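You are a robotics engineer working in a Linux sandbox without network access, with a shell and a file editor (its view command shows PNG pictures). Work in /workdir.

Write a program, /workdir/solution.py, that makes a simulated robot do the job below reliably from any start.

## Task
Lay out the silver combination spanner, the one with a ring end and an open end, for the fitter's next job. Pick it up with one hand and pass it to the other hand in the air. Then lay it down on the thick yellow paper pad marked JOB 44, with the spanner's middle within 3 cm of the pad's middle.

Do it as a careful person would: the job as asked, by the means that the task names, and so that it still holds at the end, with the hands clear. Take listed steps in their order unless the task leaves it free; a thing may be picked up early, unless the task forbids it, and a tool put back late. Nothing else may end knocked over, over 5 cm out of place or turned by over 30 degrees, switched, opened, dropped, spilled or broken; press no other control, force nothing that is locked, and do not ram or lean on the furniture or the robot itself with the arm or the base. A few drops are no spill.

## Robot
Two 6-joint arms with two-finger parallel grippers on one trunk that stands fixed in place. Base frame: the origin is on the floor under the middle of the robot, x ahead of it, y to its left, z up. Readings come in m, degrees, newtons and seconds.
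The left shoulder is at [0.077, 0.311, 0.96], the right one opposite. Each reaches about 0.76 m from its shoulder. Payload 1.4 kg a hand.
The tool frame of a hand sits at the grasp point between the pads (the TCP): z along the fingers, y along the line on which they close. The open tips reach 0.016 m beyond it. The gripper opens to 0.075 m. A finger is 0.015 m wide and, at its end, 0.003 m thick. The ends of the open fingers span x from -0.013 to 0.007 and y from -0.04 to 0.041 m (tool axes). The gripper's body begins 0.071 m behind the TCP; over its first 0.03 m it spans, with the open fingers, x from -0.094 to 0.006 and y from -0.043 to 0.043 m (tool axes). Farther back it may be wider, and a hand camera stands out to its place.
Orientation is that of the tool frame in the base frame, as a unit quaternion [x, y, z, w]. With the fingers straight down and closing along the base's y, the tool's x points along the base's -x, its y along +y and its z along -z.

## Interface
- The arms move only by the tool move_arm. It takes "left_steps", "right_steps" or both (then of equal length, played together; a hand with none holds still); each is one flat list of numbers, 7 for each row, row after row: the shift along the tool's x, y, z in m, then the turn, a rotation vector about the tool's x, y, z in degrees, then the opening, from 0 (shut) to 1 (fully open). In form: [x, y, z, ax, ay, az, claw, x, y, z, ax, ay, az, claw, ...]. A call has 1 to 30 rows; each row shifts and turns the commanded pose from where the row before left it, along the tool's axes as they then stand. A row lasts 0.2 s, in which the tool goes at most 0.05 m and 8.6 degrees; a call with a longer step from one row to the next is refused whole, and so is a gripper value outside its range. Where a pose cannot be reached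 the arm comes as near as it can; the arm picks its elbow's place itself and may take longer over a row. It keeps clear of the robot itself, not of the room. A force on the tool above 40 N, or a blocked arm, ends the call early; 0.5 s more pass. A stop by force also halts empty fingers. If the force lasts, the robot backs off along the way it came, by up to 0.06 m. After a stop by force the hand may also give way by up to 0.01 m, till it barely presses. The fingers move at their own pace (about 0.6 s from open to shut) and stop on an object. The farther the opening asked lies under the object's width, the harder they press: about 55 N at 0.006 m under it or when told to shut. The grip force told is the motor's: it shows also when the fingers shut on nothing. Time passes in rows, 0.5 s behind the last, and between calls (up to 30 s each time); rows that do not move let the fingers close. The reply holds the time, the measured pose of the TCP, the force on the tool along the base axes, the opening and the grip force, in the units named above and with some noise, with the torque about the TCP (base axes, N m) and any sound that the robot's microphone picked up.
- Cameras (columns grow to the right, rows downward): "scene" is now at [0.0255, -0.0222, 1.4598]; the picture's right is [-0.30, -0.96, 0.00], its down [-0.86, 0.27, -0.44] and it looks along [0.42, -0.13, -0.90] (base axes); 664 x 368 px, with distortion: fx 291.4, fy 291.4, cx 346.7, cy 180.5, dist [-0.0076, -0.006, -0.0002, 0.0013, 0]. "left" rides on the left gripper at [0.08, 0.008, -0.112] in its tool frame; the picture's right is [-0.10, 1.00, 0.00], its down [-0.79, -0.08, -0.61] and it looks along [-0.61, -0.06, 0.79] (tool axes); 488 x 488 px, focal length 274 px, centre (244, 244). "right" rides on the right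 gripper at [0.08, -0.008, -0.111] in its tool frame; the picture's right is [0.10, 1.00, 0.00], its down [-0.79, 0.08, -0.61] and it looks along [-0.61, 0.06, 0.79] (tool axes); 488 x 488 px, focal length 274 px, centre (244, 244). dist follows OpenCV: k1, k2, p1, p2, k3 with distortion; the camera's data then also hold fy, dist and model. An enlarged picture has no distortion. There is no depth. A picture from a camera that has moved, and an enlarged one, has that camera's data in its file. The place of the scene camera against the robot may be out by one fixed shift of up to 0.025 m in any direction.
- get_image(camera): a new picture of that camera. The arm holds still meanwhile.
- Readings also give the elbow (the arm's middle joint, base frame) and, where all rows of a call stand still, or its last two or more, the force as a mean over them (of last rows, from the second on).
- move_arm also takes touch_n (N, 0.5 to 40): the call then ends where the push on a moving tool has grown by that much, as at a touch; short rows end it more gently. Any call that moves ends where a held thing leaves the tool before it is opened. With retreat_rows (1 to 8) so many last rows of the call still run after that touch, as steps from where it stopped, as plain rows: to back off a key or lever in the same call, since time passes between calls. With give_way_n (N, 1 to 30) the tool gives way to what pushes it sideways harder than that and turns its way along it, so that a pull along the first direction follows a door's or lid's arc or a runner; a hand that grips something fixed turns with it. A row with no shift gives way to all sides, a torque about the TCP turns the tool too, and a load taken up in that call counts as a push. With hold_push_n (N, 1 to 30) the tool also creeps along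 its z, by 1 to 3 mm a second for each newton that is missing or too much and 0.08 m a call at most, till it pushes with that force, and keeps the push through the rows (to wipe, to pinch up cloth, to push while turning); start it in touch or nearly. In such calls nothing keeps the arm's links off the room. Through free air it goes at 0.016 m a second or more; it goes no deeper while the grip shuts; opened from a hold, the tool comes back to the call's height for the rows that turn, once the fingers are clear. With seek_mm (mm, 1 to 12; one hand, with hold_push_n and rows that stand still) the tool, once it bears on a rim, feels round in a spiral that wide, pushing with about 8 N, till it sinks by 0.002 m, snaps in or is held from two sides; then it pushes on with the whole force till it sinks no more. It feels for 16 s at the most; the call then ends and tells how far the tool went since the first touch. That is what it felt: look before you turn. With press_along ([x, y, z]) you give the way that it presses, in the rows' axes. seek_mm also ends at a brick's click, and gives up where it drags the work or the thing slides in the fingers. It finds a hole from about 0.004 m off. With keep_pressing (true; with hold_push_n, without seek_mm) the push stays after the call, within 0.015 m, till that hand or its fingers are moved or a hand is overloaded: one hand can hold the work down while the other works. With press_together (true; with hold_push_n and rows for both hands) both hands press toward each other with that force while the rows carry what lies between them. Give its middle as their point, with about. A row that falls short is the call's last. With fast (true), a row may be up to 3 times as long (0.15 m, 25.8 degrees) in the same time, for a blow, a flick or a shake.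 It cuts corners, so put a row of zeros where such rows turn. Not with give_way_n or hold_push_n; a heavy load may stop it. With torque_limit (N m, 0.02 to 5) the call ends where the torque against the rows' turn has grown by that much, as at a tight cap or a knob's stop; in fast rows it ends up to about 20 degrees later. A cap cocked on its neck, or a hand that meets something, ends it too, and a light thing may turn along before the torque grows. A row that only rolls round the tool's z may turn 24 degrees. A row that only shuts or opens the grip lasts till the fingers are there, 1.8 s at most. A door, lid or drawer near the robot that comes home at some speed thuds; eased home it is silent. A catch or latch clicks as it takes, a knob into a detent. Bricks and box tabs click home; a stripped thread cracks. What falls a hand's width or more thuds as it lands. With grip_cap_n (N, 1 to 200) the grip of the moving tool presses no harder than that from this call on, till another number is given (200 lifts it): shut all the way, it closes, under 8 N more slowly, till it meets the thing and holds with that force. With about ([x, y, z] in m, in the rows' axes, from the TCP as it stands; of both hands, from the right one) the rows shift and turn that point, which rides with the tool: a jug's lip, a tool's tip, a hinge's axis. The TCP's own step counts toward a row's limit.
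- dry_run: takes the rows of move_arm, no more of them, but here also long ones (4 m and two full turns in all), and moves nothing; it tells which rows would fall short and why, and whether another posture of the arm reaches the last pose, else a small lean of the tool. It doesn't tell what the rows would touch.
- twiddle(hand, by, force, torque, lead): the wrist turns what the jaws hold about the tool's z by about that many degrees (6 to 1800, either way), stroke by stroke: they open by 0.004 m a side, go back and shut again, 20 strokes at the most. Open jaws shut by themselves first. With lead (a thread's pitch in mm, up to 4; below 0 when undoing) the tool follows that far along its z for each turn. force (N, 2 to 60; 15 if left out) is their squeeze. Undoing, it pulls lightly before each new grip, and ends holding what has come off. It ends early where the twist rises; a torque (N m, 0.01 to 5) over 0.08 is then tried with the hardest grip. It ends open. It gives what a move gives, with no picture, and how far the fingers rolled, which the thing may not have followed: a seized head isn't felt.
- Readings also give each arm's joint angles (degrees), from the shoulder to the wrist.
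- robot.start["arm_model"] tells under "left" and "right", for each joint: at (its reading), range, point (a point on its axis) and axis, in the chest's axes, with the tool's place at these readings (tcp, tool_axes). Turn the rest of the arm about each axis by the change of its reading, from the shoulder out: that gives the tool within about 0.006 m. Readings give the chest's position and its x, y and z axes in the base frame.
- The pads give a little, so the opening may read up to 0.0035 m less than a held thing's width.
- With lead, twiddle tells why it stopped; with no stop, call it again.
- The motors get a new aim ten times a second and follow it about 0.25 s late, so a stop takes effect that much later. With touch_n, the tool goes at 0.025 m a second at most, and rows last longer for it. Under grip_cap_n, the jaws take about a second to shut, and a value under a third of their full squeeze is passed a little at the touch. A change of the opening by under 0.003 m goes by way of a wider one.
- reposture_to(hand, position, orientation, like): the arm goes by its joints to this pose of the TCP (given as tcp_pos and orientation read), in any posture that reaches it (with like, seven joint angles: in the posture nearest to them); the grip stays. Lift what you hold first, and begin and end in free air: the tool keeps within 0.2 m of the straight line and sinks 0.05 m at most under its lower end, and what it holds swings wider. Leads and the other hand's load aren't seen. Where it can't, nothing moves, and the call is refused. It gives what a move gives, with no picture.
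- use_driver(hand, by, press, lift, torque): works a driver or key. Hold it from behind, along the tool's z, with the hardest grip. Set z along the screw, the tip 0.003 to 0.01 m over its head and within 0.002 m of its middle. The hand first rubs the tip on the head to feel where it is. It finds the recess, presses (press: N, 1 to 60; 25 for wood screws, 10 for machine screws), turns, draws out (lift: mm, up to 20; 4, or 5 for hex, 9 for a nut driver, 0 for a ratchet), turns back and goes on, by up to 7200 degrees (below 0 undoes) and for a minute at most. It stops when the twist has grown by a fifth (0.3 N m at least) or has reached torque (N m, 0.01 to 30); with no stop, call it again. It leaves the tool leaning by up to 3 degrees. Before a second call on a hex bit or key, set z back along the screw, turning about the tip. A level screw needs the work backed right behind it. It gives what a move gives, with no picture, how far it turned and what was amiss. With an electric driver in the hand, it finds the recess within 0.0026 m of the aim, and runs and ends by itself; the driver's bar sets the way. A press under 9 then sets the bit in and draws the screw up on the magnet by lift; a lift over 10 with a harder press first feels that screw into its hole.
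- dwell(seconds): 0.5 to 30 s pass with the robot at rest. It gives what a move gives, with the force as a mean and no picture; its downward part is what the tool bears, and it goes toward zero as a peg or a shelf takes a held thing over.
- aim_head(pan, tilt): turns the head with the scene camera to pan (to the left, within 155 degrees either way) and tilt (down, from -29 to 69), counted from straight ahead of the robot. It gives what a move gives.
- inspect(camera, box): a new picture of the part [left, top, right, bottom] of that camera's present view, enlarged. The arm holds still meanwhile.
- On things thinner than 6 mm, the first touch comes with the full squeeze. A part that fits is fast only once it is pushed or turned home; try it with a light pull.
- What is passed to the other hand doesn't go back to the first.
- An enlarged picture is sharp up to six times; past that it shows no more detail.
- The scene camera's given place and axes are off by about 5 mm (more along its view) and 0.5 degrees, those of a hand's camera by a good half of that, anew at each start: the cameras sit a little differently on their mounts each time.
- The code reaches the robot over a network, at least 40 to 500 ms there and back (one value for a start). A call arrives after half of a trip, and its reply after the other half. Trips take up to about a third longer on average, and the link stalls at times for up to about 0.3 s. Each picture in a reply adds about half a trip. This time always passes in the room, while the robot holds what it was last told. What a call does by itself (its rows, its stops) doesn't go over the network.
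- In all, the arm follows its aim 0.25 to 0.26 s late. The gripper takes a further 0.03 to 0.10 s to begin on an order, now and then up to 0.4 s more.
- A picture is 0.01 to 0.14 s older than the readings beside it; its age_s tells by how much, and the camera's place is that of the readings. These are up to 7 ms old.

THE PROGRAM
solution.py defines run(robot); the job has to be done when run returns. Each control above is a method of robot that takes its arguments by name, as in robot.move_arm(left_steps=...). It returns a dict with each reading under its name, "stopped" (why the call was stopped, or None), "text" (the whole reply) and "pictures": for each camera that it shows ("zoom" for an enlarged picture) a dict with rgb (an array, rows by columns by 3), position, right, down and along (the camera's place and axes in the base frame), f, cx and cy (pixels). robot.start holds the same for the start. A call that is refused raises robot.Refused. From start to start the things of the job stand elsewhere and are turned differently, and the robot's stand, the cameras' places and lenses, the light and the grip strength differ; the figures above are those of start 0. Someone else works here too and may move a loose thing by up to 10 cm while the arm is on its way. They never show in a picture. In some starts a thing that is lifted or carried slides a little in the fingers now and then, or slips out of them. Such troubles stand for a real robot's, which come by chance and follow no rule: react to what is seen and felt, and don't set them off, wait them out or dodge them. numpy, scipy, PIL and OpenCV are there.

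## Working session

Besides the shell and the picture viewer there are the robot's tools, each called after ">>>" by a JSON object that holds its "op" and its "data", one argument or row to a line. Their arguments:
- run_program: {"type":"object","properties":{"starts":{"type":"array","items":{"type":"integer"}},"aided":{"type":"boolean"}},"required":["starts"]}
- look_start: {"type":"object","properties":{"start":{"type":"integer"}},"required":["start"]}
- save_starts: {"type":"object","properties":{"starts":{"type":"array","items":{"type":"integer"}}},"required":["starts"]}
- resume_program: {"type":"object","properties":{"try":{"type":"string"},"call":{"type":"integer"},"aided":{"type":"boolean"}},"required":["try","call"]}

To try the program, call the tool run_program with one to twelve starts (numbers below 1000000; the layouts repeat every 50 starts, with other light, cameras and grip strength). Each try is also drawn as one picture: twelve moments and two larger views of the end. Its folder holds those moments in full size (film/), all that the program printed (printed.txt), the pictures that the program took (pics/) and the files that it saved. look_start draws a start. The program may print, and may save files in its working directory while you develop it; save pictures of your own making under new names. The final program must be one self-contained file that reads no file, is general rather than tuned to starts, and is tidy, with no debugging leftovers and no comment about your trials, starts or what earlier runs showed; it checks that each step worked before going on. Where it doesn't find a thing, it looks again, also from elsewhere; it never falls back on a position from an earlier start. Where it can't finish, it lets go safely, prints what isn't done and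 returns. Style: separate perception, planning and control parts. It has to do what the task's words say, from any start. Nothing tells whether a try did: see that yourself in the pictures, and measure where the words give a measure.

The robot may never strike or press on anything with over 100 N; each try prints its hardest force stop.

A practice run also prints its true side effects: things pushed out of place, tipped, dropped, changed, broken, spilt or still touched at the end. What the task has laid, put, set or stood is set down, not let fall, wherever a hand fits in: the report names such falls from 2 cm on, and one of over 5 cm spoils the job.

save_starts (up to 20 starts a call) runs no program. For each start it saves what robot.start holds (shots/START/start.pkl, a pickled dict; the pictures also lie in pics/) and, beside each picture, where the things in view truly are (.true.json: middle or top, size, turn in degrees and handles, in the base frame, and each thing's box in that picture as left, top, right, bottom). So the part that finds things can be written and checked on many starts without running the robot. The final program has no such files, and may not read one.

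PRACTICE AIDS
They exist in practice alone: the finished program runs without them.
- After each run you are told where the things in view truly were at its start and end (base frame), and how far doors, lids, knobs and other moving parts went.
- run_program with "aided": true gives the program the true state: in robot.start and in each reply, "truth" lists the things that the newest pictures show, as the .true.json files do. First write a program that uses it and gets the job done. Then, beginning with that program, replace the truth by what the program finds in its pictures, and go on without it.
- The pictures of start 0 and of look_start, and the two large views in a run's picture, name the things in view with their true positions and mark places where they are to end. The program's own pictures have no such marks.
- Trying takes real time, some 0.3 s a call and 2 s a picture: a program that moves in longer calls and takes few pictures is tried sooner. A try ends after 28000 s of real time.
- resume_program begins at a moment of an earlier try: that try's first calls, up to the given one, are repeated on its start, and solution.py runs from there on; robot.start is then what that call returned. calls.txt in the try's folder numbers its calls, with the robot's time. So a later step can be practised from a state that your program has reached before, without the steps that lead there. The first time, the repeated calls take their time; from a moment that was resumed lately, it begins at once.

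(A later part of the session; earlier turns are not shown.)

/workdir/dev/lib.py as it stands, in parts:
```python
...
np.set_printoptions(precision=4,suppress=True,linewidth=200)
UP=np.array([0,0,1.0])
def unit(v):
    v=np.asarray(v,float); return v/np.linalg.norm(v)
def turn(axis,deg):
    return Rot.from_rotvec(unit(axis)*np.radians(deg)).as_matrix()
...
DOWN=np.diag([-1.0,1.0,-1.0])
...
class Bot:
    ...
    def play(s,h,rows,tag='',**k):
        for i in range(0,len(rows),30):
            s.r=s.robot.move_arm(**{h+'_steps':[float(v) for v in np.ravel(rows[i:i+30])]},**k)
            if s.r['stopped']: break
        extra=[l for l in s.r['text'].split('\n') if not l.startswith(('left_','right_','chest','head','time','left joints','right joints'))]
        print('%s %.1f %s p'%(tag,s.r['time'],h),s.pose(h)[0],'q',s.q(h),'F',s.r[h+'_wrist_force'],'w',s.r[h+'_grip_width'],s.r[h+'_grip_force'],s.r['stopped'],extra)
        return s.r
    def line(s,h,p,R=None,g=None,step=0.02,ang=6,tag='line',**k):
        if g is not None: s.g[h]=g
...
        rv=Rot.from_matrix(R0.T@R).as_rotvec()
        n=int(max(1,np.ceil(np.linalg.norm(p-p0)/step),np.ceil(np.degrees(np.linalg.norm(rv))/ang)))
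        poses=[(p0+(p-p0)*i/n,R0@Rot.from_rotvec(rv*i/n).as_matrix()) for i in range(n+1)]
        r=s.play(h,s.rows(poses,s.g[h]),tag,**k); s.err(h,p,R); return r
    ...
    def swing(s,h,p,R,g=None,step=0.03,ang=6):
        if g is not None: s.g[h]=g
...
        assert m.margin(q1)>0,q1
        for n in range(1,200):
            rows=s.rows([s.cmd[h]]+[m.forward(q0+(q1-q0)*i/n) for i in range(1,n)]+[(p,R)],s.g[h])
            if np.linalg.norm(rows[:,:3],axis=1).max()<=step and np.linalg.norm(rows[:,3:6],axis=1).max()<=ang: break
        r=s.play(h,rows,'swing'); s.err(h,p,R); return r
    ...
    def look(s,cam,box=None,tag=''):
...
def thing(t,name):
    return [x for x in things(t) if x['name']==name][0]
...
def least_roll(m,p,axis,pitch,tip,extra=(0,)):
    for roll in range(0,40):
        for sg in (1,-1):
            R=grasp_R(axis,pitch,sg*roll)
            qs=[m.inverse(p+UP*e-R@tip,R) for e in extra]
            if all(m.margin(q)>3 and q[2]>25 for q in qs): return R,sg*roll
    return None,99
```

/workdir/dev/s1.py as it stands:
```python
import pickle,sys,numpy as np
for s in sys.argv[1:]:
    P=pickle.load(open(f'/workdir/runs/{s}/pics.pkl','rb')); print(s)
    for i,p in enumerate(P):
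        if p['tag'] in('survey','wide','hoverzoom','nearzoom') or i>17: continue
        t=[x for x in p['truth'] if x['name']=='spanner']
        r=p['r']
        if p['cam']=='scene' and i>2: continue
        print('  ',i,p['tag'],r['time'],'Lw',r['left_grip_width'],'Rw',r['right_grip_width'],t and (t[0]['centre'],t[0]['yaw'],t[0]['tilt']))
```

View /workdir/dev/v.png

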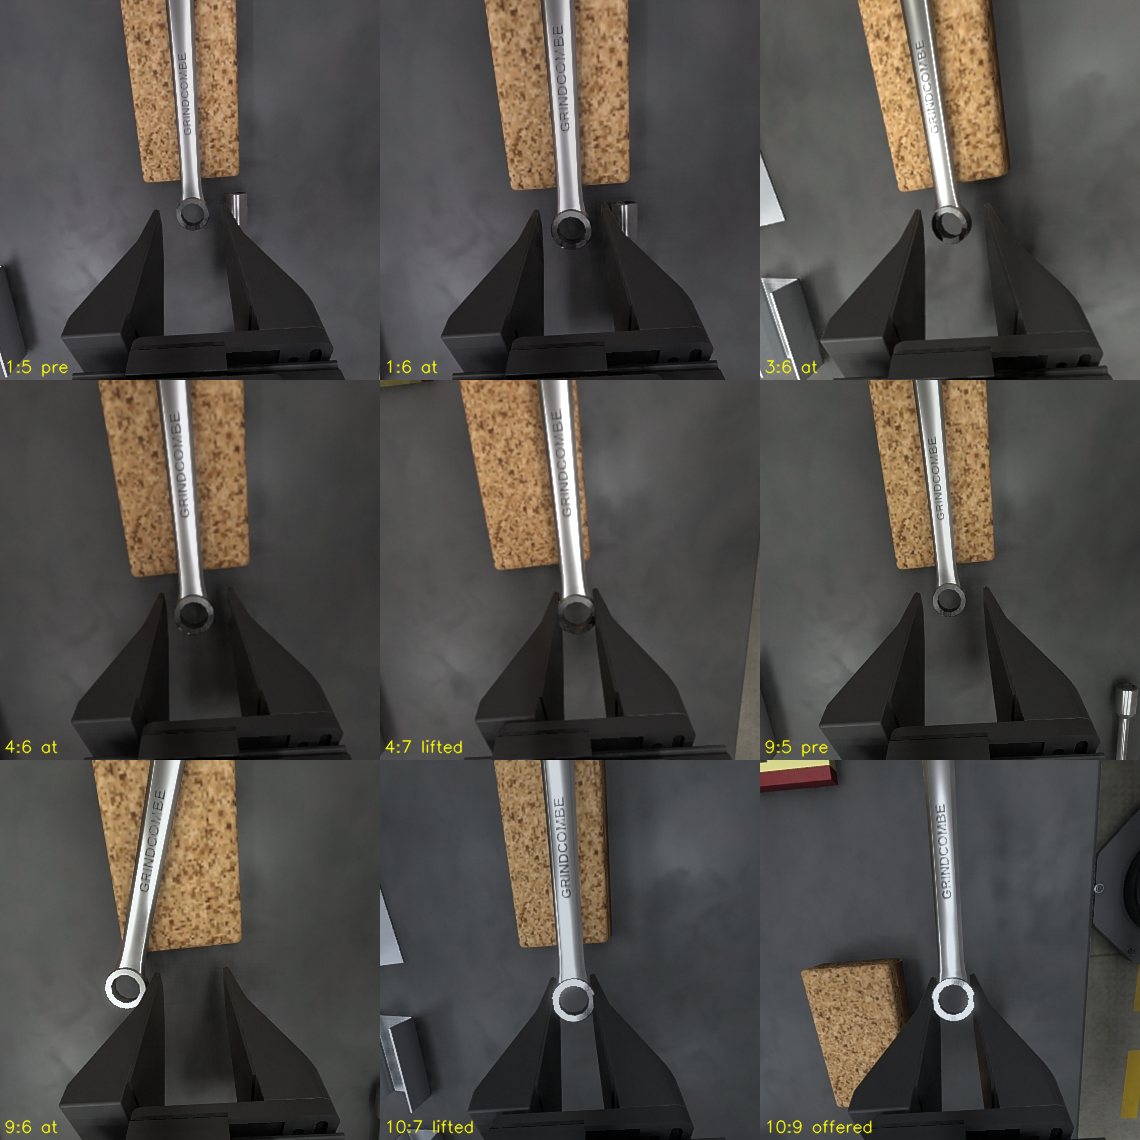

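```bash
cd /workdir/dev; grep -A14 "pic 4 " ../runs/008_start9/printed.txt | cut -c1-120 | head -16; python3 - <<'E'
s=open('lib.py').read()
s=s.replace("UP=np.array([0,0,1.0])","""UP=np.array([0,0,1.0])
import builtins
def print(*a):
    builtins.print(*a,file=open('out.txt','a'))""")
s=s.replace("""            if s.r['stopped']: break
""","""            if s.r['stopped']: raise RuntimeError(s.r['stopped'])
""")
open('lib.py','w').write(s)
E
cat > e5.py <<'E'
def run(robot):
  b=Bot(robot)
  try:
    b.swing('right',[0.27,-0.45,0.98],DOWN)
    b.r=robot.aim_head(pan=0,tilt=52)
    T=lambda n:np.array(thing(b.truth,n)['centre'])
    b.truth=robot.start['truth']
    sp=T('spanner'); ax=np.array([0,-1.,0]); L=b.m['left']
    tip=np.array([0.0,0,0.014])
    R,roll=least_roll(L,sp+[-0.04,0,0.09]-ax*0.05,ax,25,tip)
    b.swing('left',sp+[-0.04,0,0.09]-ax*0.05,R)
    g=sp-ax*0.02
    R,roll=least_roll(L,g,ax,22,tip,(0,0.025)); print('ROLL',roll)
    b.line('left',g+[0,0,0.03]-R@tip,R,g=0.4)
    b.look('left',tag='pre')
    b.line('left',g+[0,0,-0.025]-R@tip,R,step=0.006)
    b.look('left',tag='at')
    b.play('left',np.array([[0,0,0,0,0,0,x] for x in np.linspace(0.38,0,10)]));b.g['left']=0
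    b.look('left',tag='shut')
    b.line('left',g+[-0.01,0,0.05]-R@tip,step=0.012)
    b.look('left',tag='lifted')
    for i in range(6):
        b.line('left',g+[-0.07,-0.08*((i+1)%2),0.06]-R@tip,step=0.02)
        b.look('left',tag='carried')
  except RuntimeError as e:
    print(e); b.look('left',tag='lost')
E
cat lib.py e5.py > ../solution.py
```

```text
   pic 4 left hoverzoom [{'centre': [0.58, 0.15, 0.792], 'yaw': -90.0, 'tilt': 2, 'foot_top_z': [0.787, 0.797]}]
ROLL 0
line 13.4 left p [0.5823 0.2251 0.8411] q [-2.7 69.  34.5 76.1 69.7 87.4] F [-13.4, -1.7, 0.0] w 0.0333 0.1 None []
      err mm [ 2.3 -1.1  5.4] rot [-0.36 -1.28  0.23]
   settle 0 [-2.3  1.1 -5.4] [ 0.4  1.3 -0.2]
line 14.3 left p [0.5839 0.226  0.8267] q [-2.6 72.  31.6 76.7 70.1 87.1] F [-13.1, -1.3, -1.5] w 0.0333 0.1 None []
      err mm [ 6.2 -1.4 -3.5] rot [-0.32 -2.04  0.11]
   settle 1 [-3.9  0.2  9. ] [-0.   0.8  0.1]
line 15.5 left p [0.5964 0.2273 0.8421] q [-2.7 71.3 29.5 75.8 70.1 87. ] F [-16.0, -2.0, -2.5] w 0.0333 0.0 None []
      err mm [22.6 -0.3  2.9] rot [-0.03 -6.34 -0.05]
   settle 2 [-16.4  -1.1  -6.4] [-0.3  4.3  0.1]
line 16.5 left p [0.5889 0.2275 0.8318] q [-2.7 72.  30.5 76.5 70.2 86.9] F [-16.2, -2.9, -2.8] w 0.0333 0.1 None []
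      err mm [31.5  1.  -1. ] rot [ 0.18 -8.43 -0.23]
   settle 3 [-8.9 -1.3  3.9] [-0.2  2.1  0.2]
line 17.2 left p [0.5787 0.2265 0.8255] q [-2.7 71.9 32.  77.8 70.2 87.2] F [9.5, 0.3, -3.9] w 0.0333 0.0 None []
```

>>> {"op": "run_program", "data": {
  "starts": [1,3,4,10],
  "aided": true
}}

```text
start 1: the program ran to its end; ended at 20 s after 13 calls; force stops 0; side effects: none; picture: runs/009_start1/film.png
truly, at the start (base frame, m): spanner middle [0.58, 0.1, 0.792], turned -90.0 degrees; job card pad middle [0.64, -0.232, 0.764], turned -108.0 degrees; sponge middle [0.5, 0.72, 0.776]; nut driver middle [0.55, 0.283, 0.775], turned -90.0 degrees; sanding block middle [0.58, 0.1, 0.775], turned -90.0 degrees; wire brush middle [0.645, 0.8, 0.78], turned -88.0 degrees
truly, at the end (base frame, m): spanner middle [0.528, 0.086, 0.764], turned -71.0 degrees; job card pad middle [0.64, -0.232, 0.764], turned -108.0 degrees; sanding block middle [0.589, 0.096, 0.775], turned -93.0 degrees; nut driver middle [0.55, 0.283, 0.775], turned -90.0 degrees; angle bracket middle [0.768, 0.12, 0.787], turned -87.0 degrees; channel bracket middle [0.77, 0.26, 0.775], turned -93.0 degrees; height gauge middle [0.858, -0.182, 0.858], turned -90.0 degrees; angle bracket middle [0.898, 0.12, 0.787], turned -94.0 degrees; channel bracket middle [0.77, 0.4, 0.775], turned -85.0 degrees; gauge slider middle [0.907, -0.153, 0.92], slid to 0.0 (shut 0.0, open 0.098)
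truly, parts that move: gauge slider slides from 0 (shut) to 98 (open) mm: 0 at the start, 0 to 0 on the way, 0 at the end

start 3: the program ran to its end; ended at 28 s after 23 calls; force stops 0; side effects: none; picture: runs/009_start3/film.png
truly, at the start (base frame, m): spanner middle [0.63, 0.1, 0.792], turned -90.0 degrees; job card pad middle [0.654, -0.258, 0.764], turned 13.0 degrees; sponge middle [0.55, 0.72, 0.776]; nut driver middle [0.6, 0.323, 0.775], turned -90.0 degrees; sanding block middle [0.63, 0.1, 0.775], turned -90.0 degrees
truly, at the end (base frame, m): spanner middle [0.64, 0.094, 0.792], turned -94.0 degrees; job card pad middle [0.654, -0.258, 0.764], turned 13.0 degrees; sanding block middle [0.635, 0.096, 0.775], turned -92.0 degrees; nut driver middle [0.6, 0.323, 0.775], turned -90.0 degrees; angle bracket middle [0.818, 0.12, 0.787], turned -87.0 degrees; channel bracket middle [0.82, 0.26, 0.775], turned -93.0 degrees; channel bracket middle [0.82, 0.4, 0.775], turned -85.0 degrees; angle bracket middle [0.948, 0.12, 0.787], turned -94.0 degrees; angle bracket middle [0.948, 0.26, 0.787], turned -88.0 degrees
truly, parts that move: gauge slider slides from 0 (shut) to 98 (open) mm: 0 at the start, 0 to 0 on the way, 0 at the end

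start 4: the program ran to its end; ended at 32 s after 23 calls; force stops 0; side effects: spanner is still touched; picture: runs/009_start4/film.png
truly, at the start (base frame, m): spanner middle [0.58, 0.1, 0.792], turned -90.0 degrees; job card pad middle [0.671, -0.022, 0.764], turned 90.0 degrees; sanding block middle [0.58, 0.1, 0.775], turned -90.0 degrees; nut driver middle [0.55, 0.445, 0.775], turned -90.0 degrees
truly, at the end (base frame, m): spanner middle [0.509, 0.099, 0.833], turned -90.0 degrees; job card pad middle [0.671, -0.022, 0.764], turned 90.0 degrees; sanding block middle [0.585, 0.097, 0.775], turned -95.0 degrees; angle bracket middle [0.768, 0.12, 0.787], turned -87.0 degrees; channel bracket middle [0.77, 0.26, 0.775], turned -93.0 degrees; nut driver middle [0.55, 0.445, 0.775], turned -90.0 degrees; channel bracket middle [0.77, 0.4, 0.775], turned -85.0 degrees; angle bracket middle [0.898, 0.12, 0.787], turned -94.0 degrees; angle bracket middle [0.898, 0.26, 0.787], turned -88.0 degrees
truly, parts that move: gauge slider slides from 0 (shut) to 98 (open) mm: 0 at the start, 0 to 0 on the way, 0 at the end

start 10: the program ran to its end; ended at 33 s after 23 calls; force stops 0; side effects: none; picture: runs/009_start10/film.png
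truly, at the start (base frame, m): spanner middle [0.63, 0.1, 0.792], turned -90.0 degrees; job card pad middle [0.683, -0.104, 0.764], turned -4.0 degrees; nut driver middle [0.6, 0.45, 0.775], turned -90.0 degrees; sponge middle [0.55, 0.72, 0.776]; sanding block middle [0.63, 0.1, 0.775], turned -90.0 degrees
truly, at the end (base frame, m): spanner middle [0.646, 0.095, 0.792], turned -89.0 degrees; job card pad middle [0.683, -0.104, 0.764], turned -4.0 degrees; sanding block middle [0.64, 0.096, 0.775], turned -91.0 degrees; angle bracket middle [0.818, 0.12, 0.787], turned -87.0 degrees; channel bracket middle [0.82, 0.26, 0.775], turned -93.0 degrees; nut driver middle [0.6, 0.45, 0.775], turned -90.0 degrees; channel bracket middle [0.82, 0.4, 0.775], turned -85.0 degrees; angle bracket middle [0.948, 0.12, 0.787], turned -94.0 degrees; angle bracket middle [0.948, 0.26, 0.787], turned -88.0 degrees
truly, parts that move: gauge slider slides from 0 (shut) to 98 (open) mm: 0 at the start, 0 to 0 on the way, 0 at the end
```

```bash
cd /workdir; python3 dev/s1.py 009_start1 009_start3 009_start4 009_start10 | cut -c1-90 | awk '!/carried/ || NR%2==0'; python3 - <<'E'
import pickle,sys,numpy as np
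np.set_printoptions(precision=1,suppress=True,linewidth=200)
for s in (9,4):
  L=pickle.load(open(f'/workdir/runs/008_start{s}/log.pkl','rb'))
  print(s)
  prev=None
  for h,qc,qm,t in L[2:16]:
    if qc is None: continue
    print(h[0],t,'cmd-meas',qc-qm,'dcmd',None if prev is None else qc-prev[0],'dmeas',None if prev is None else qm-prev[1]); prev=(qc,qm)
E
grep -A30 "pic 4 " runs/008_start9/printed.txt | grep line | cut -c1-100 | head -7
```

```text
009_start1
   0 pre 9.5 Lw 0.0297 Rw 0.075 ([0.58, 0.1, 0.792], -90.0, 2)
   1 at 12.2 Lw 0.0298 Rw 0.075 ([0.581, 0.098, 0.792], -90.0, 1)
   2 shut 15.1 Lw 0.012 Rw 0.075 ([0.588, 0.095, 0.792], -89.0, 1)
   3 lifted 17.1 Lw 0.012 Rw 0.075 ([0.566, 0.101, 0.821], -89.0, 5)
   4 lost 19.5 Lw 0.0003 Rw 0.075 ([0.528, 0.086, 0.764], -71.0, 1)
009_start3
   0 pre 9.5 Lw 0.0296 Rw 0.0751 ([0.63, 0.1, 0.792], -90.0, 2)
   1 at 12.2 Lw 0.0296 Rw 0.0751 ([0.634, 0.098, 0.792], -91.0, 1)
   2 shut 15.7 Lw 0.0001 Rw 0.0751 ([0.641, 0.094, 0.792], -95.0, 3)
   3 lifted 17.8 Lw 0.0001 Rw 0.0751 ([0.64, 0.094, 0.792], -94.0, 2)
   4 carried 19.8 Lw 0.0001 Rw 0.0751 ([0.64, 0.094, 0.792], -94.0, 2)
   6 carried 22.9 Lw 0.0001 Rw 0.0751 ([0.64, 0.094, 0.792], -94.0, 2)
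   8 carried 26.0 Lw 0.0001 Rw 0.0751 ([0.64, 0.094, 0.792], -94.0, 2)
009_start4
   0 pre 10.2 Lw 0.0302 Rw 0.0746 ([0.58, 0.1, 0.792], -90.0, 2)
   1 at 13.4 Lw 0.0301 Rw 0.0746 ([0.584, 0.095, 0.792], -90.0, 2)
   2 shut 17.0 Lw 0.0122 Rw 0.0746 ([0.586, 0.094, 0.792], -90.0, 1)
   3 lifted 19.6 Lw 0.0122 Rw 0.0746 ([0.568, 0.102, 0.82], -90.0, 5)
   5 carried 24.1 Lw 0.0122 Rw 0.0746 ([0.511, 0.101, 0.834], -90.0, 6)
   7 carried 28.1 Lw 0.0122 Rw 0.0746 ([0.507, 0.1, 0.834], -90.0, 6)
   9 carried 32.0 Lw 0.0122 Rw 0.0746 ([0.509, 0.099, 0.833], -90.0, 6)
009_start10
   0 pre 10.7 Lw 0.0303 Rw 0.075 ([0.63, 0.1, 0.792], -90.0, 2)
   1 at 14.0 Lw 0.0303 Rw 0.075 ([0.636, 0.095, 0.792], -91.0, 1)
   2 shut 17.8 Lw 0.0 Rw 0.075 ([0.652, 0.091, 0.792], -94.0, 1)
   3 lifted 20.4 Lw 0.0 Rw 0.075 ([0.646, 0.095, 0.792], -89.0, 1)
   4 carried 22.8 Lw 0.0 Rw 0.075 ([0.646, 0.095, 0.792], -89.0, 1)
   6 carried 26.7 Lw 0.0 Rw 0.075 ([0.646, 0.095, 0.792], -89.0, 1)
   8 carried 30.5 Lw 0.0 Rw 0.075 ([0.646, 0.095, 0.792], -89.0, 1)
9
l 11.8 cmd-meas [ 0.1  1.  -1.1  0.4 -0.5  0.2] dcmd None dmeas None
l 13.4 cmd-meas [-0.   1.9 -2.8  2.2  0.4 -0.3] dcmd [ -1.5  18.2 -26.5   8.7   5.   -1.5] dmeas [ -1.4  17.3 -24.8   6.9   4.1  -1.1]
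l 14.3 cmd-meas [-0.1  1.4 -3.7  4.4  0.4 -0.2] dcmd [-0.   2.2 -3.3  2.4  0.4 -0.2] dmeas [ 0.   2.7 -2.4  0.2  0.4 -0.3]
l 15.5 cmd-meas [-0.1  0.9 -1.2  6.7  0.3 -0. ] dcmd [-0.1 -0.7 -0.6  2.  -0.   0.1] dmeas [-0.1 -0.2 -3.1 -0.2  0.1 -0.1]
l 16.5 cmd-meas [-0.  -0.3  0.8  7.9  0.2  0.3] dcmd [ 0.  -0.8  3.4  1.6 -0.1  0.2] dmeas [-0.1  0.4  1.4  0.4  0.  -0.1]
l 17.2 cmd-meas [ 0.  -1.3  0.7  8.2  0.1  0.2] dcmd [ 0.1 -1.1  1.6  1.5 -0.1  0.3] dmeas [ 0.  -0.1  1.7  1.1 -0.   0.3]
l 18.2 cmd-meas [ 0.  -0.8 -0.4  9.7 -0.1  0.1] dcmd [ 0.  -0.8 -0.8  0.9 -0.1 -0. ] dmeas [ 0.  -1.3  0.3 -0.6  0.1  0.1]
l 19.8 cmd-meas [ 0.1 -0.9  0.2  0.2  0.4  0.2] dcmd [ 0.   0.6  6.8 -7.4  0.   0. ] dmeas [-0.   0.8  6.2  2.1 -0.4 -0.1]
l 21.2 cmd-meas [ 0.1 -0.1  0.5 -0.9  0.6  0.2] dcmd [ 0.   0.4 -0.5 -8.1  0.3  0. ] dmeas [ 0.  -0.4 -0.8 -7.   0.1  0.1]
l 22.0 cmd-meas [ 0.1  0.5  0.5 -0.5  0.6  0. ] dcmd [ 0.   0.9  0.1 -1.   0.2 -0.1] dmeas [ 0.   0.3  0.  -1.4  0.2  0.1]
l 22.7 cmd-meas [ 0.   0.4  0.2 -0.1  0.4  0.1] dcmd [-0.   0.7 -0.   0.5  0.  -0.1] dmeas [ 0.   0.7  0.3  0.   0.1 -0.2]
l 23.5 cmd-meas [ 0.   0.2 -0.6  0.2  0.4  0.1] dcmd [-0.  -0.1 -0.2  0.4 -0.1  0.1] dmeas [ 0.   0.1  0.5  0.1 -0.1  0.1]
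l 24.2 cmd-meas [ 0.   0.2 -0.   0.   0.3  0.2] dcmd [-0.  -0.2 -0.8  0.3 -0.  -0. ] dmeas [-0.1 -0.1 -1.4  0.5  0.1 -0. ]
l 26.9 cmd-meas [-0.1 -1.5  1.2 -0.4  0.2  0. ] dcmd [-0.1 -9.1  5.5  3.7  0.  -0.1] dmeas [ 0.1 -7.5  4.2  4.1  0.1  0.1]
4
l 13.4 cmd-meas [-0.   0.8 -0.4  0.2 -0.4  0. ] dcmd None dmeas None
l 15.8 cmd-meas [-0.3  2.9 -4.8  2.9  0.8 -0.6] dcmd [ -1.9  17.1 -24.3   8.4   4.9  -2.2] dmeas [ -1.6  15.1 -19.9   5.8   3.7  -1.7]
l 16.8 cmd-meas [-0.2  1.7 -3.   1.4  0.5 -0.2] dcmd [-0.3  3.6 -6.4  3.6  0.8 -0.5] dmeas [-0.4  4.7 -8.3  5.1  1.2 -0.9]
l 17.7 cmd-meas [-0.1 -0.3 -1.1  0.4  0.1  0. ] dcmd [ 0.1 -2.2  4.  -2.5 -0.4  0.4] dmeas [ 0.  -0.1  2.1 -1.5 -0.   0.2]
l 18.9 cmd-meas [-0.1 -0.5 -1.2  0.4 -0.1  0.1] dcmd [ 0.1 -1.7  1.2 -0.7 -0.3  0.2] dmeas [ 0.  -1.5  1.3 -0.6 -0.   0.1]
l 19.9 cmd-meas [-0.1 -0.8  0.5 -0.4 -0.4  0.2] dcmd [ 0.1 -0.2 -0.1 -0.1 -0.3  0.1] dmeas [ 0.1  0.  -1.7  0.7 -0.  -0.1]
l 20.8 cmd-meas [-0.1 -0.3 -1.5  0.4 -0.5  0.1] dcmd [-0.  -0.3  1.7 -0.8 -0.2  0.1] dmeas [-0.1 -0.9  3.7 -1.7 -0.1  0.2]
l 23.0 cmd-meas [-0.   0.3  0.8 -0.7 -0.4  0.2] dcmd [ 0.   1.1  5.7 -6.9  0.   0. ] dmeas [-0.   0.6  3.4 -5.7 -0.2 -0.1]
l 24.2 cmd-meas [-0.1  1.  -0.5  0.3 -0.5 -0. ] dcmd [ 0.1  1.3 -0.  -0.1 -0.  -0.1] dmeas [ 0.1  0.6  1.2 -1.2  0.   0.2]
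l 27.6 cmd-meas [-0.  -2.2  1.7 -0.8 -0.4  0.2] dcmd [ 0.1 -9.2  5.4  3.7  0.   0.1] dmeas [ 0.  -6.   3.2  4.8 -0.  -0.2]
l 30.2 cmd-meas [ 0.1 -1.7  1.2 -0.4  0.4  0.2] dcmd [ 15.1 -11.2  24.3 -18.7   1.4  15.7] dmeas [ 14.9 -11.7  24.7 -19.1   0.5  15.7]
r 31.9 cmd-meas [ 49.4  33.4   5.9 -74.9 -17.  139.3] dcmd [  1.1 -11.6  34.5 -52.    2.2   0.4] dmeas [ -48.2  -46.7   29.9   22.4   19.6 -138.7]
r 33.6 cmd-meas [ 55.7  42.7 -11.8 -67.5 -14.9 145.1] dcmd [ 3.8  8.  -6.3 -2.5  2.2  3.2] dmeas [-2.5 -1.3 11.4 -9.9  0.  -2.6]
r 36.1 cmd-meas [ 61.8  47.5 -21.1 -62.6 -13.3 150.7] dcmd [ 2.9  6.2 -3.6 -3.2  1.7  2.4] dmeas [-3.2  1.4  5.6 -8.1  0.1 -3.2]
line 13.4 left p [0.5823 0.2251 0.8411] q [-2.7 69.  34.5 76.1 69.7 87.4] F [-13.4, -1.7, 0.0] w 0.0
line 14.3 left p [0.5839 0.226  0.8267] q [-2.6 72.  31.6 76.7 70.1 87.1] F [-13.1, -1.3, -1.5] w 0.
line 15.5 left p [0.5964 0.2273 0.8421] q [-2.7 71.3 29.5 75.8 70.1 87. ] F [-16.0, -2.0, -2.5] w 0.
line 16.5 left p [0.5889 0.2275 0.8318] q [-2.7 72.  30.5 76.5 70.2 86.9] F [-16.2, -2.9, -2.8] w 0.
line 17.2 left p [0.5787 0.2265 0.8255] q [-2.7 71.9 32.  77.8 70.2 87.2] F [9.5, 0.3, -3.9] w 0.033
line 18.2 left p [0.583  0.2268 0.8355] q [-2.7 70.8 32.  77.3 70.2 87.1] F [-10.0, -1.1, -4.2] w 0.
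line 19.8 left p [0.5488 0.2245 0.8054] q [-2.7 71.5 38.3 79.4 69.8 87.1] F [-1.8, -0.7, -1.0] w 0.0
```

```bash
cd /workdir; ls; ls dev runs shots | head -120; cat dev/lib.py
```

```text
dev
pics
runs
shots
solution.py
start0
dev:
e1.py
e2.py
e3.py
e4.py
e5.py
kin.py
lib.py
list.py
m0.png
m12.png
m18.png
m24.png
m6.png
mont.py
r1.py
r2.py
r3.py
s1.py
v.png
v2.png

runs:
002_start1
004_start0
005_start0
006_start0
007_start0
008_start1
008_start10
008_start2
008_start3
008_start4
008_start5
008_start6
008_start7
008_start8
008_start9
009_start1
009_start10
009_start3
009_start4

shots:
0
1
10
11
12
13
14
15
16
17
18
19
2
20
21
22
23
24
25
26
27
28
29
3
4
5
6
7
8
9
import numpy as np, pickle, cv2
from scipy.spatial.transform import Rotation as Rot
np.set_printoptions(precision=4,suppress=True,linewidth=200)
UP=np.array([0,0,1.0])
import builtins
def print(*a):
    builtins.print(*a,file=open('out.txt','a'))
def unit(v):
    v=np.asarray(v,float); return v/np.linalg.norm(v)
def turn(axis,deg):
    return Rot.from_rotvec(unit(axis)*np.radians(deg)).as_matrix()
def frame(z,x):
    z=unit(z);x=unit(np.asarray(x,float)-z*(np.asarray(x,float)@z))
    return np.column_stack([x,np.cross(z,x),z])
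DOWN=np.diag([-1.0,1.0,-1.0])
class ArmModel:
    J=[0,1,3,4,5,6]
    def __init__(s,start,side):
        m=start['arm_model'][side]
        A=np.array(start['chest axes']).T; c=np.array(start['chest position'])
        s.at=np.array(m['at'])[s.J]; s.range=np.array(m['range'])[s.J]
        s.points=np.array(m['point'])[s.J]@A.T+c
        s.axes=np.array([unit(a) for a in np.array(m['axis'])[s.J]@A.T])
        s.tcp=A@np.array(m['tcp'])+c; s.R=Rot.from_matrix(A@np.array(m['tool_axes']).T).as_matrix()
        P,X,p,R=s.chain(np.array([0,0,90,90,90,0.]))
        s.sign=np.sign([X[0,2],X[4,0],X[5,2]])
        W=np.array([P[5,0],P[5,1],P[4,2]])
        s.wrist_in_tool=R.T@(W-p)
        s.base=P[0]
        z=lambda v:complex(v[0],v[2])
        s.shoulder=complex(P[1,0]-P[0,0],P[1,2]); s.upper=z(P[2]-P[1]); s.fore=z(P[3]-P[2]); s.link=z(W-P[3])
    def chain(s,q):
        R=np.eye(3);t=np.zeros(3);P=[];X=[]
        for pt,ax,Ri in zip(s.points,s.axes,Rot.from_rotvec(s.axes*np.radians(q-s.at)[:,None]).as_matrix()):
            P.append(R@pt+t);X.append(R@ax)
            t=t+R@(pt-Ri@pt);R=R@Ri
        return np.array(P),np.array(X),R@s.tcp+t,R@s.R
    def forward(s,q): return s.chain(q)[2:]
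    def inverse(s,p,R):
        W=p+R@s.wrist_in_tool
        d=W-s.base; az=np.arctan2(d[1],d[0]); c,n=np.cos(az),np.sin(az)
        M=np.array([[c,n,0],[-n,c,0],[0,0,1]])@R@DOWN
        pitch=np.arctan2(M[0,2],M[2,2]); yaw=-np.arcsin(np.clip(M[1,2],-1,1)); roll=np.arctan2(M[1,0],M[1,1])
        v=complex(np.hypot(d[0],d[1]),W[2])-s.shoulder-s.link*np.exp(-1j*pitch)
        a,b=abs(s.upper),abs(s.fore)
        cs=(abs(v)**2-a*a-b*b)/(2*a*b)
        if abs(cs)>1: return None
        bend=np.arccos(cs)
        q2=np.angle(s.upper)-np.angle(v/(a+b*np.exp(-1j*bend)))
        q4=bend+np.angle(s.fore/s.upper)
        return np.degrees([s.sign[0]*az,q2,q4,pitch-q2-q4,s.sign[1]*yaw,s.sign[2]*roll])+[0,0,90,90,90,0]
    def margin(s,q):
        if q is None: return -99.
        return float(np.min(np.minimum(q-s.range[:,0],s.range[:,1]-q)))
class Bot:
    def __init__(s,robot):
        s.robot=robot; s.r=robot.start
        s.m={h:ArmModel(robot.start,h) for h in ('left','right')}
        s.g={'left':1.,'right':1.}
        s.pics=[];s.log=[]
        s.cmd={h:s.pose(h) for h in ('left','right')}
    def pose(s,h): return np.array(s.r[h+'_tcp_pos']),Rot.from_quat(s.r[h+'_orientation']).as_matrix()
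    def q(s,h): return np.array(s.r[h+'_joint angles'])[ArmModel.J]
    def rows(s,poses,g):
        out=[]
        for (p0,R0),(p1,R1) in zip(poses,poses[1:]):
            out.append(list(R0.T@(p1-p0))+list(np.degrees(Rot.from_matrix(R0.T@R1).as_rotvec()))+[g])
        return np.array(out)
    def play(s,h,rows,tag='',**k):
        for i in range(0,len(rows),30):
            s.r=s.robot.move_arm(**{h+'_steps':[float(v) for v in np.ravel(rows[i:i+30])]},**k)
            if s.r['stopped']: raise RuntimeError(s.r['stopped'])
        extra=[l for l in s.r['text'].split('\n') if not l.startswith(('left_','right_','chest','head','time','left joints','right joints'))]
        print('%s %.1f %s p'%(tag,s.r['time'],h),s.pose(h)[0],'q',s.q(h),'F',s.r[h+'_wrist_force'],'w',s.r[h+'_grip_width'],s.r[h+'_grip_force'],s.r['stopped'],extra)
        return s.r
    def line(s,h,p,R=None,g=None,step=0.02,ang=6,tag='line',**k):
        if g is not None: s.g[h]=g
        p0,R0=s.cmd[h]; R=R0 if R is None else R; p=np.array(p,float)
        rv=Rot.from_matrix(R0.T@R).as_rotvec()
        n=int(max(1,np.ceil(np.linalg.norm(p-p0)/step),np.ceil(np.degrees(np.linalg.norm(rv))/ang)))
        poses=[(p0+(p-p0)*i/n,R0@Rot.from_rotvec(rv*i/n).as_matrix()) for i in range(n+1)]
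        r=s.play(h,s.rows(poses,s.g[h]),tag,**k); s.err(h,p,R); return r
    def err(s,h,p,R):
        s.cmd[h]=(p,R)
        a,B=s.pose(h); s.log.append((h,s.m[h].inverse(p,R),s.m[h].inverse(a,B),s.r['time'])); pickle.dump(s.log,open('log.pkl','wb'))
        print('      err mm',np.round((a-p)*1000,1),'rot',np.round(np.degrees(Rot.from_matrix(B@R.T).as_rotvec()),2))
    def settle(s,h,p,R,n=5,tol=0.0015):
        p=np.array(p,float)
        for i in range(n):
            a,B=s.pose(h); e=p-a
            print('   settle',i,np.round(e*1000,1),np.round(np.degrees(Rot.from_matrix(R@B.T).as_rotvec()),1))
            if np.linalg.norm(e)<tol: break
            s.line(h,s.cmd[h][0]+e,R@B.T@s.cmd[h][1],step=0.01)
    def swing(s,h,p,R,g=None,step=0.03,ang=6):
        if g is not None: s.g[h]=g
        m=s.m[h]; p=np.array(p,float); q0=m.inverse(*s.cmd[h]); q1=m.inverse(p,R)
        assert m.margin(q1)>0,q1
        for n in range(1,200):
            rows=s.rows([s.cmd[h]]+[m.forward(q0+(q1-q0)*i/n) for i in range(1,n)]+[(p,R)],s.g[h])
            if np.linalg.norm(rows[:,:3],axis=1).max()<=step and np.linalg.norm(rows[:,3:6],axis=1).max()<=ang: break
        r=s.play(h,rows,'swing'); s.err(h,p,R); return r
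    def grip(s,h,g,n=1,**k):
        s.g[h]=g; return s.play(h,np.array([[0,0,0,0,0,0,g]]*n),'grip',**k)
    def look(s,cam,box=None,tag=''):
        r=s.robot.get_image(camera=cam) if box is None else s.robot.inspect(camera=cam,box=box)
        pic=r['pictures'][cam if box is None else 'zoom']
        s.truth=r.get('truth')
        s.pics.append(dict(pic=pic,cam=cam,tag=tag,truth=s.truth,r={k:v for k,v in s.r.items() if k not in('pictures','truth')}))
        pickle.dump(s.pics,open('pics.pkl','wb'))
        if s.truth:
            print('   pic',len(s.pics)-1,cam,tag,[{k:t[k] for k in ('centre','yaw','tilt','foot_top_z') if k in t} for t in things(s.truth) if t['name']=='spanner'])
        return pic
    def zoom_at(s,p,half=55,tag=''):
        c=s.scene; d=np.array(p)-c['position']
        u=c['cx']+c['f']*(d@c['right'])/(d@c['along']); v=c['cy']+c['f']*(d@c['down'])/(d@c['along'])
        return s.look('scene',[int(u-half),int(v-half*.55),int(u+half),int(v+half*.55)],tag)
def things(t):
    if isinstance(t,dict): t=t.get('things',t)
    return t
def thing(t,name):
    return [x for x in things(t) if x['name']==name][0]
def grasp_R(axis,pitch,roll):
    """axis: level direction of the tool's x; pitch>0: fingers lean toward axis; roll about axis"""
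    R=frame(-UP,axis)
    return turn(axis,roll)@R@turn([0,1,0],pitch)

def least_roll(m,p,axis,pitch,tip,extra=(0,)):
    for roll in range(0,40):
        for sg in (1,-1):
            R=grasp_R(axis,pitch,sg*roll)
            qs=[m.inverse(p+UP*e-R@tip,R) for e in extra]
            if all(m.margin(q)>3 and q[2]>25 for q in qs): return R,sg*roll
    return None,99
```

```bash
cd /workdir; cat dev/e4.py; cat dev/e5.py; cat dev/mont.py; cat dev/s1.py
```

```text
def run(robot):
    b=Bot(robot)
    b.swing('right',[0.27,-0.45,0.98],DOWN)
    b.swing('left',[0.27,0.47,0.98],DOWN)
    b.r=robot.aim_head(pan=0,tilt=52)
    b.scene=b.look('scene',tag='survey')
    b.zoom_at([0.58,-0.05,0.77],130,'wide')
    T=lambda n:np.array(thing(b.truth,n)['centre'])
    def AX():
        y=np.radians(thing(b.truth,'spanner')['yaw']); return np.array([np.cos(y),np.sin(y),0])
    sp=T('spanner'); pad=T('job card pad')
    b.zoom_at(sp,55,'spanner')
    ax=AX(); L=b.m['left']
    tip=np.array([-0.003,0,0.006])
    R,roll=least_roll(L,sp+[-0.04,0,0.09]-ax*0.05,ax,25,tip)
    b.swing('left',sp+[-0.04,0,0.09]-ax*0.05,R)
    b.look('left',tag='hover'); b.look('left',[100,50,360,310],'hoverzoom')
    sp=T('spanner'); ax=AX()
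    g=sp-ax*0.077+[0,0,0.002]
    R,roll=least_roll(L,g,ax,20,tip,(0,0.035)); print('ROLL',roll)
    b.line('left',g+[0,0,0.035]-R@tip,R,g=0.45)
    b.settle('left',g+[0,0,0.035]-R@tip,R)
    b.look('left',tag='pre')
    b.line('left',b.cmd['left'][0]-[0,0,0.035],step=0.008)
    b.settle('left',g-R@tip,R)
    b.look('left',tag='at')
    b.grip('left',0.0)
    b.line('left',b.cmd['left'][0]+[-0.015,0,0.055],step=0.012)
    b.look('left',tag='lifted');b.zoom_at(g+[0,-0.05,0.03],60,'lifted')
    H=np.array([sp[0]-0.07,-0.02,0.83])
    RL=turn([0,1,0],0.4*roll)@R
    if L.margin(L.inverse(H-ax*0.077-RL@tip,RL))<1: H[1]+=0.03
    b.swing('left',H-ax*0.077-RL@tip,RL)
    b.look('left',tag='offered');b.zoom_at(H,60,'offered')
    c=T('spanner'); ax=AX()
    tipR=np.array([-0.002,0,0.006])
    RR,roll=least_roll(b.m['right'],c+ax*0.04,-ax,28,tipR,(0,0.04)); print('ROLLR',roll)
    gR=c+ax*0.04-RR@tipR
    b.swing('right',gR+ax*0.06+[-0.01,0,0.06],RR,g=0.6)
    b.look('right',tag='far')
    b.line('right',gR+ax*0.025+[0,0,0.03],RR)
    b.look('right',tag='near'); b.look('right',[110,30,390,310],'nearzoom')
    b.line('right',gR,RR,step=0.01);b.settle('right',gR,RR)
    b.look('right',tag='at')
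    b.grip('right',0.0)
    b.grip('left',0.5)
    b.line('left',b.cmd['left'][0]+[-0.02,0.05,0.06])
    b.look('right',tag='taken');b.zoom_at(c,60,'taken')
    b.swing('left',[0.27,0.47,0.98],DOWN)
    b.look('scene',tag='pad'); pad=T('job card pad')
    best=None
    for yaw in range(30,130,4):
        a=np.array([np.cos(np.radians(yaw)),np.sin(np.radians(yaw)),0])
        R,roll=least_roll(b.m['right'],pad+[0,0,0.008]-a*0.04,a,28,tipR,(0,0.05))
        if best is None or (abs(roll),abs(yaw-90))<best[0]: best=((abs(roll),abs(yaw-90)),R,a)
    _,RR,a=best; print('PLACE',best[0])
    P=pad+[0,0,0.008]-a*0.04-RR@tipR
    b.swing('right',P+[0,0,0.05],RR)
    b.look('right',tag='overpad');b.zoom_at(pad,70,'overpad')
    b.line('right',P+[0,0,-0.012],step=0.006)
    b.look('right',tag='down')
    b.grip('right',0.35)
    b.line('right',P+[-0.02,0,0.07])
    b.look('right',tag='left it')
    b.swing('right',[0.27,-0.45,0.98],DOWN)
    b.zoom_at(pad,55,'end')
def run(robot):
  b=Bot(robot)
  try:
    b.swing('right',[0.27,-0.45,0.98],DOWN)
    b.r=robot.aim_head(pan=0,tilt=52)
    T=lambda n:np.array(thing(b.truth,n)['centre'])
    b.truth=robot.start['truth']
    sp=T('spanner'); ax=np.array([0,-1.,0]); L=b.m['left']
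    tip=np.array([0.0,0,0.014])
    R,roll=least_roll(L,sp+[-0.04,0,0.09]-ax*0.05,ax,25,tip)
    b.swing('left',sp+[-0.04,0,0.09]-ax*0.05,R)
    g=sp-ax*0.02
    R,roll=least_roll(L,g,ax,22,tip,(0,0.025)); print('ROLL',roll)
    b.line('left',g+[0,0,0.03]-R@tip,R,g=0.4)
    b.look('left',tag='pre')
    b.line('left',g+[0,0,-0.025]-R@tip,R,step=0.006)
    b.look('left',tag='at')
    b.play('left',np.array([[0,0,0,0,0,0,x] for x in np.linspace(0.38,0,10)]));b.g['left']=0
    b.look('left',tag='shut')
    b.line('left',g+[-0.01,0,0.05]-R@tip,step=0.012)
    b.look('left',tag='lifted')
    for i in range(6):
        b.line('left',g+[-0.07,-0.08*((i+1)%2),0.06]-R@tip,step=0.02)
        b.look('left',tag='carried')
  except RuntimeError as e:
    print(e); b.look('left',tag='lost')
import sys,pickle,numpy as np,cv2
from PIL import Image
def mont(ims,out,cols=3,h=488,labels=None):
    o=[]
    for i,im in enumerate(ims):
        s=min(h/im.shape[0],h/im.shape[1]); im=cv2.resize(im,None,fx=s,fy=s,interpolation=cv2.INTER_AREA if s<1 else cv2.INTER_CUBIC)
        c=np.zeros((h,h,3),np.uint8); c[:im.shape[0],:im.shape[1]]=im[:h,:h]
        if labels: cv2.putText(c,str(labels[i]),(4,h-8),0,0.55,(255,255,0),1,cv2.LINE_AA)
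        o.append(c)
    while len(o)%cols: o.append(np.zeros_like(o[0]))
    Image.fromarray(np.vstack([np.hstack(o[i:i+cols]) for i in range(0,len(o),cols)])).save(out)
if __name__=='__main__':
    P=pickle.load(open(sys.argv[1]+'/pics.pkl','rb')); ix=[int(a) for a in sys.argv[2:]]
    mont([P[i]['pic']['rgb'] for i in ix],'/workdir/dev/v.png',labels=['%d %s'%(i,P[i]['tag']) for i in ix],cols=3 if len(ix)!=4 else 2)
import pickle,sys,numpy as np
for s in sys.argv[1:]:
    P=pickle.load(open(f'/workdir/runs/{s}/pics.pkl','rb')); print(s)
    for i,p in enumerate(P):
        if p['tag'] in('survey','wide','hoverzoom','nearzoom') or i>17: continue
        t=[x for x in p['truth'] if x['name']=='spanner']
        r=p['r']
        if p['cam']=='scene' and i>2: continue
        print('  ',i,p['tag'],r['time'],'Lw',r['left_grip_width'],'Rw',r['right_grip_width'],t and (t[0]['centre'],t[0]['yaw'],t[0]['tilt']))
```

```bash
cd /workdir; python3 dev/mont.py runs/008_start5 0 1 2 3 4 5 6 7 8; cp dev/v.png dev/v2.png; python3 dev/mont.py runs/008_start5 9 10 11 12 13 14 15 16 17 18 19 20
```

```text
(no output)
```

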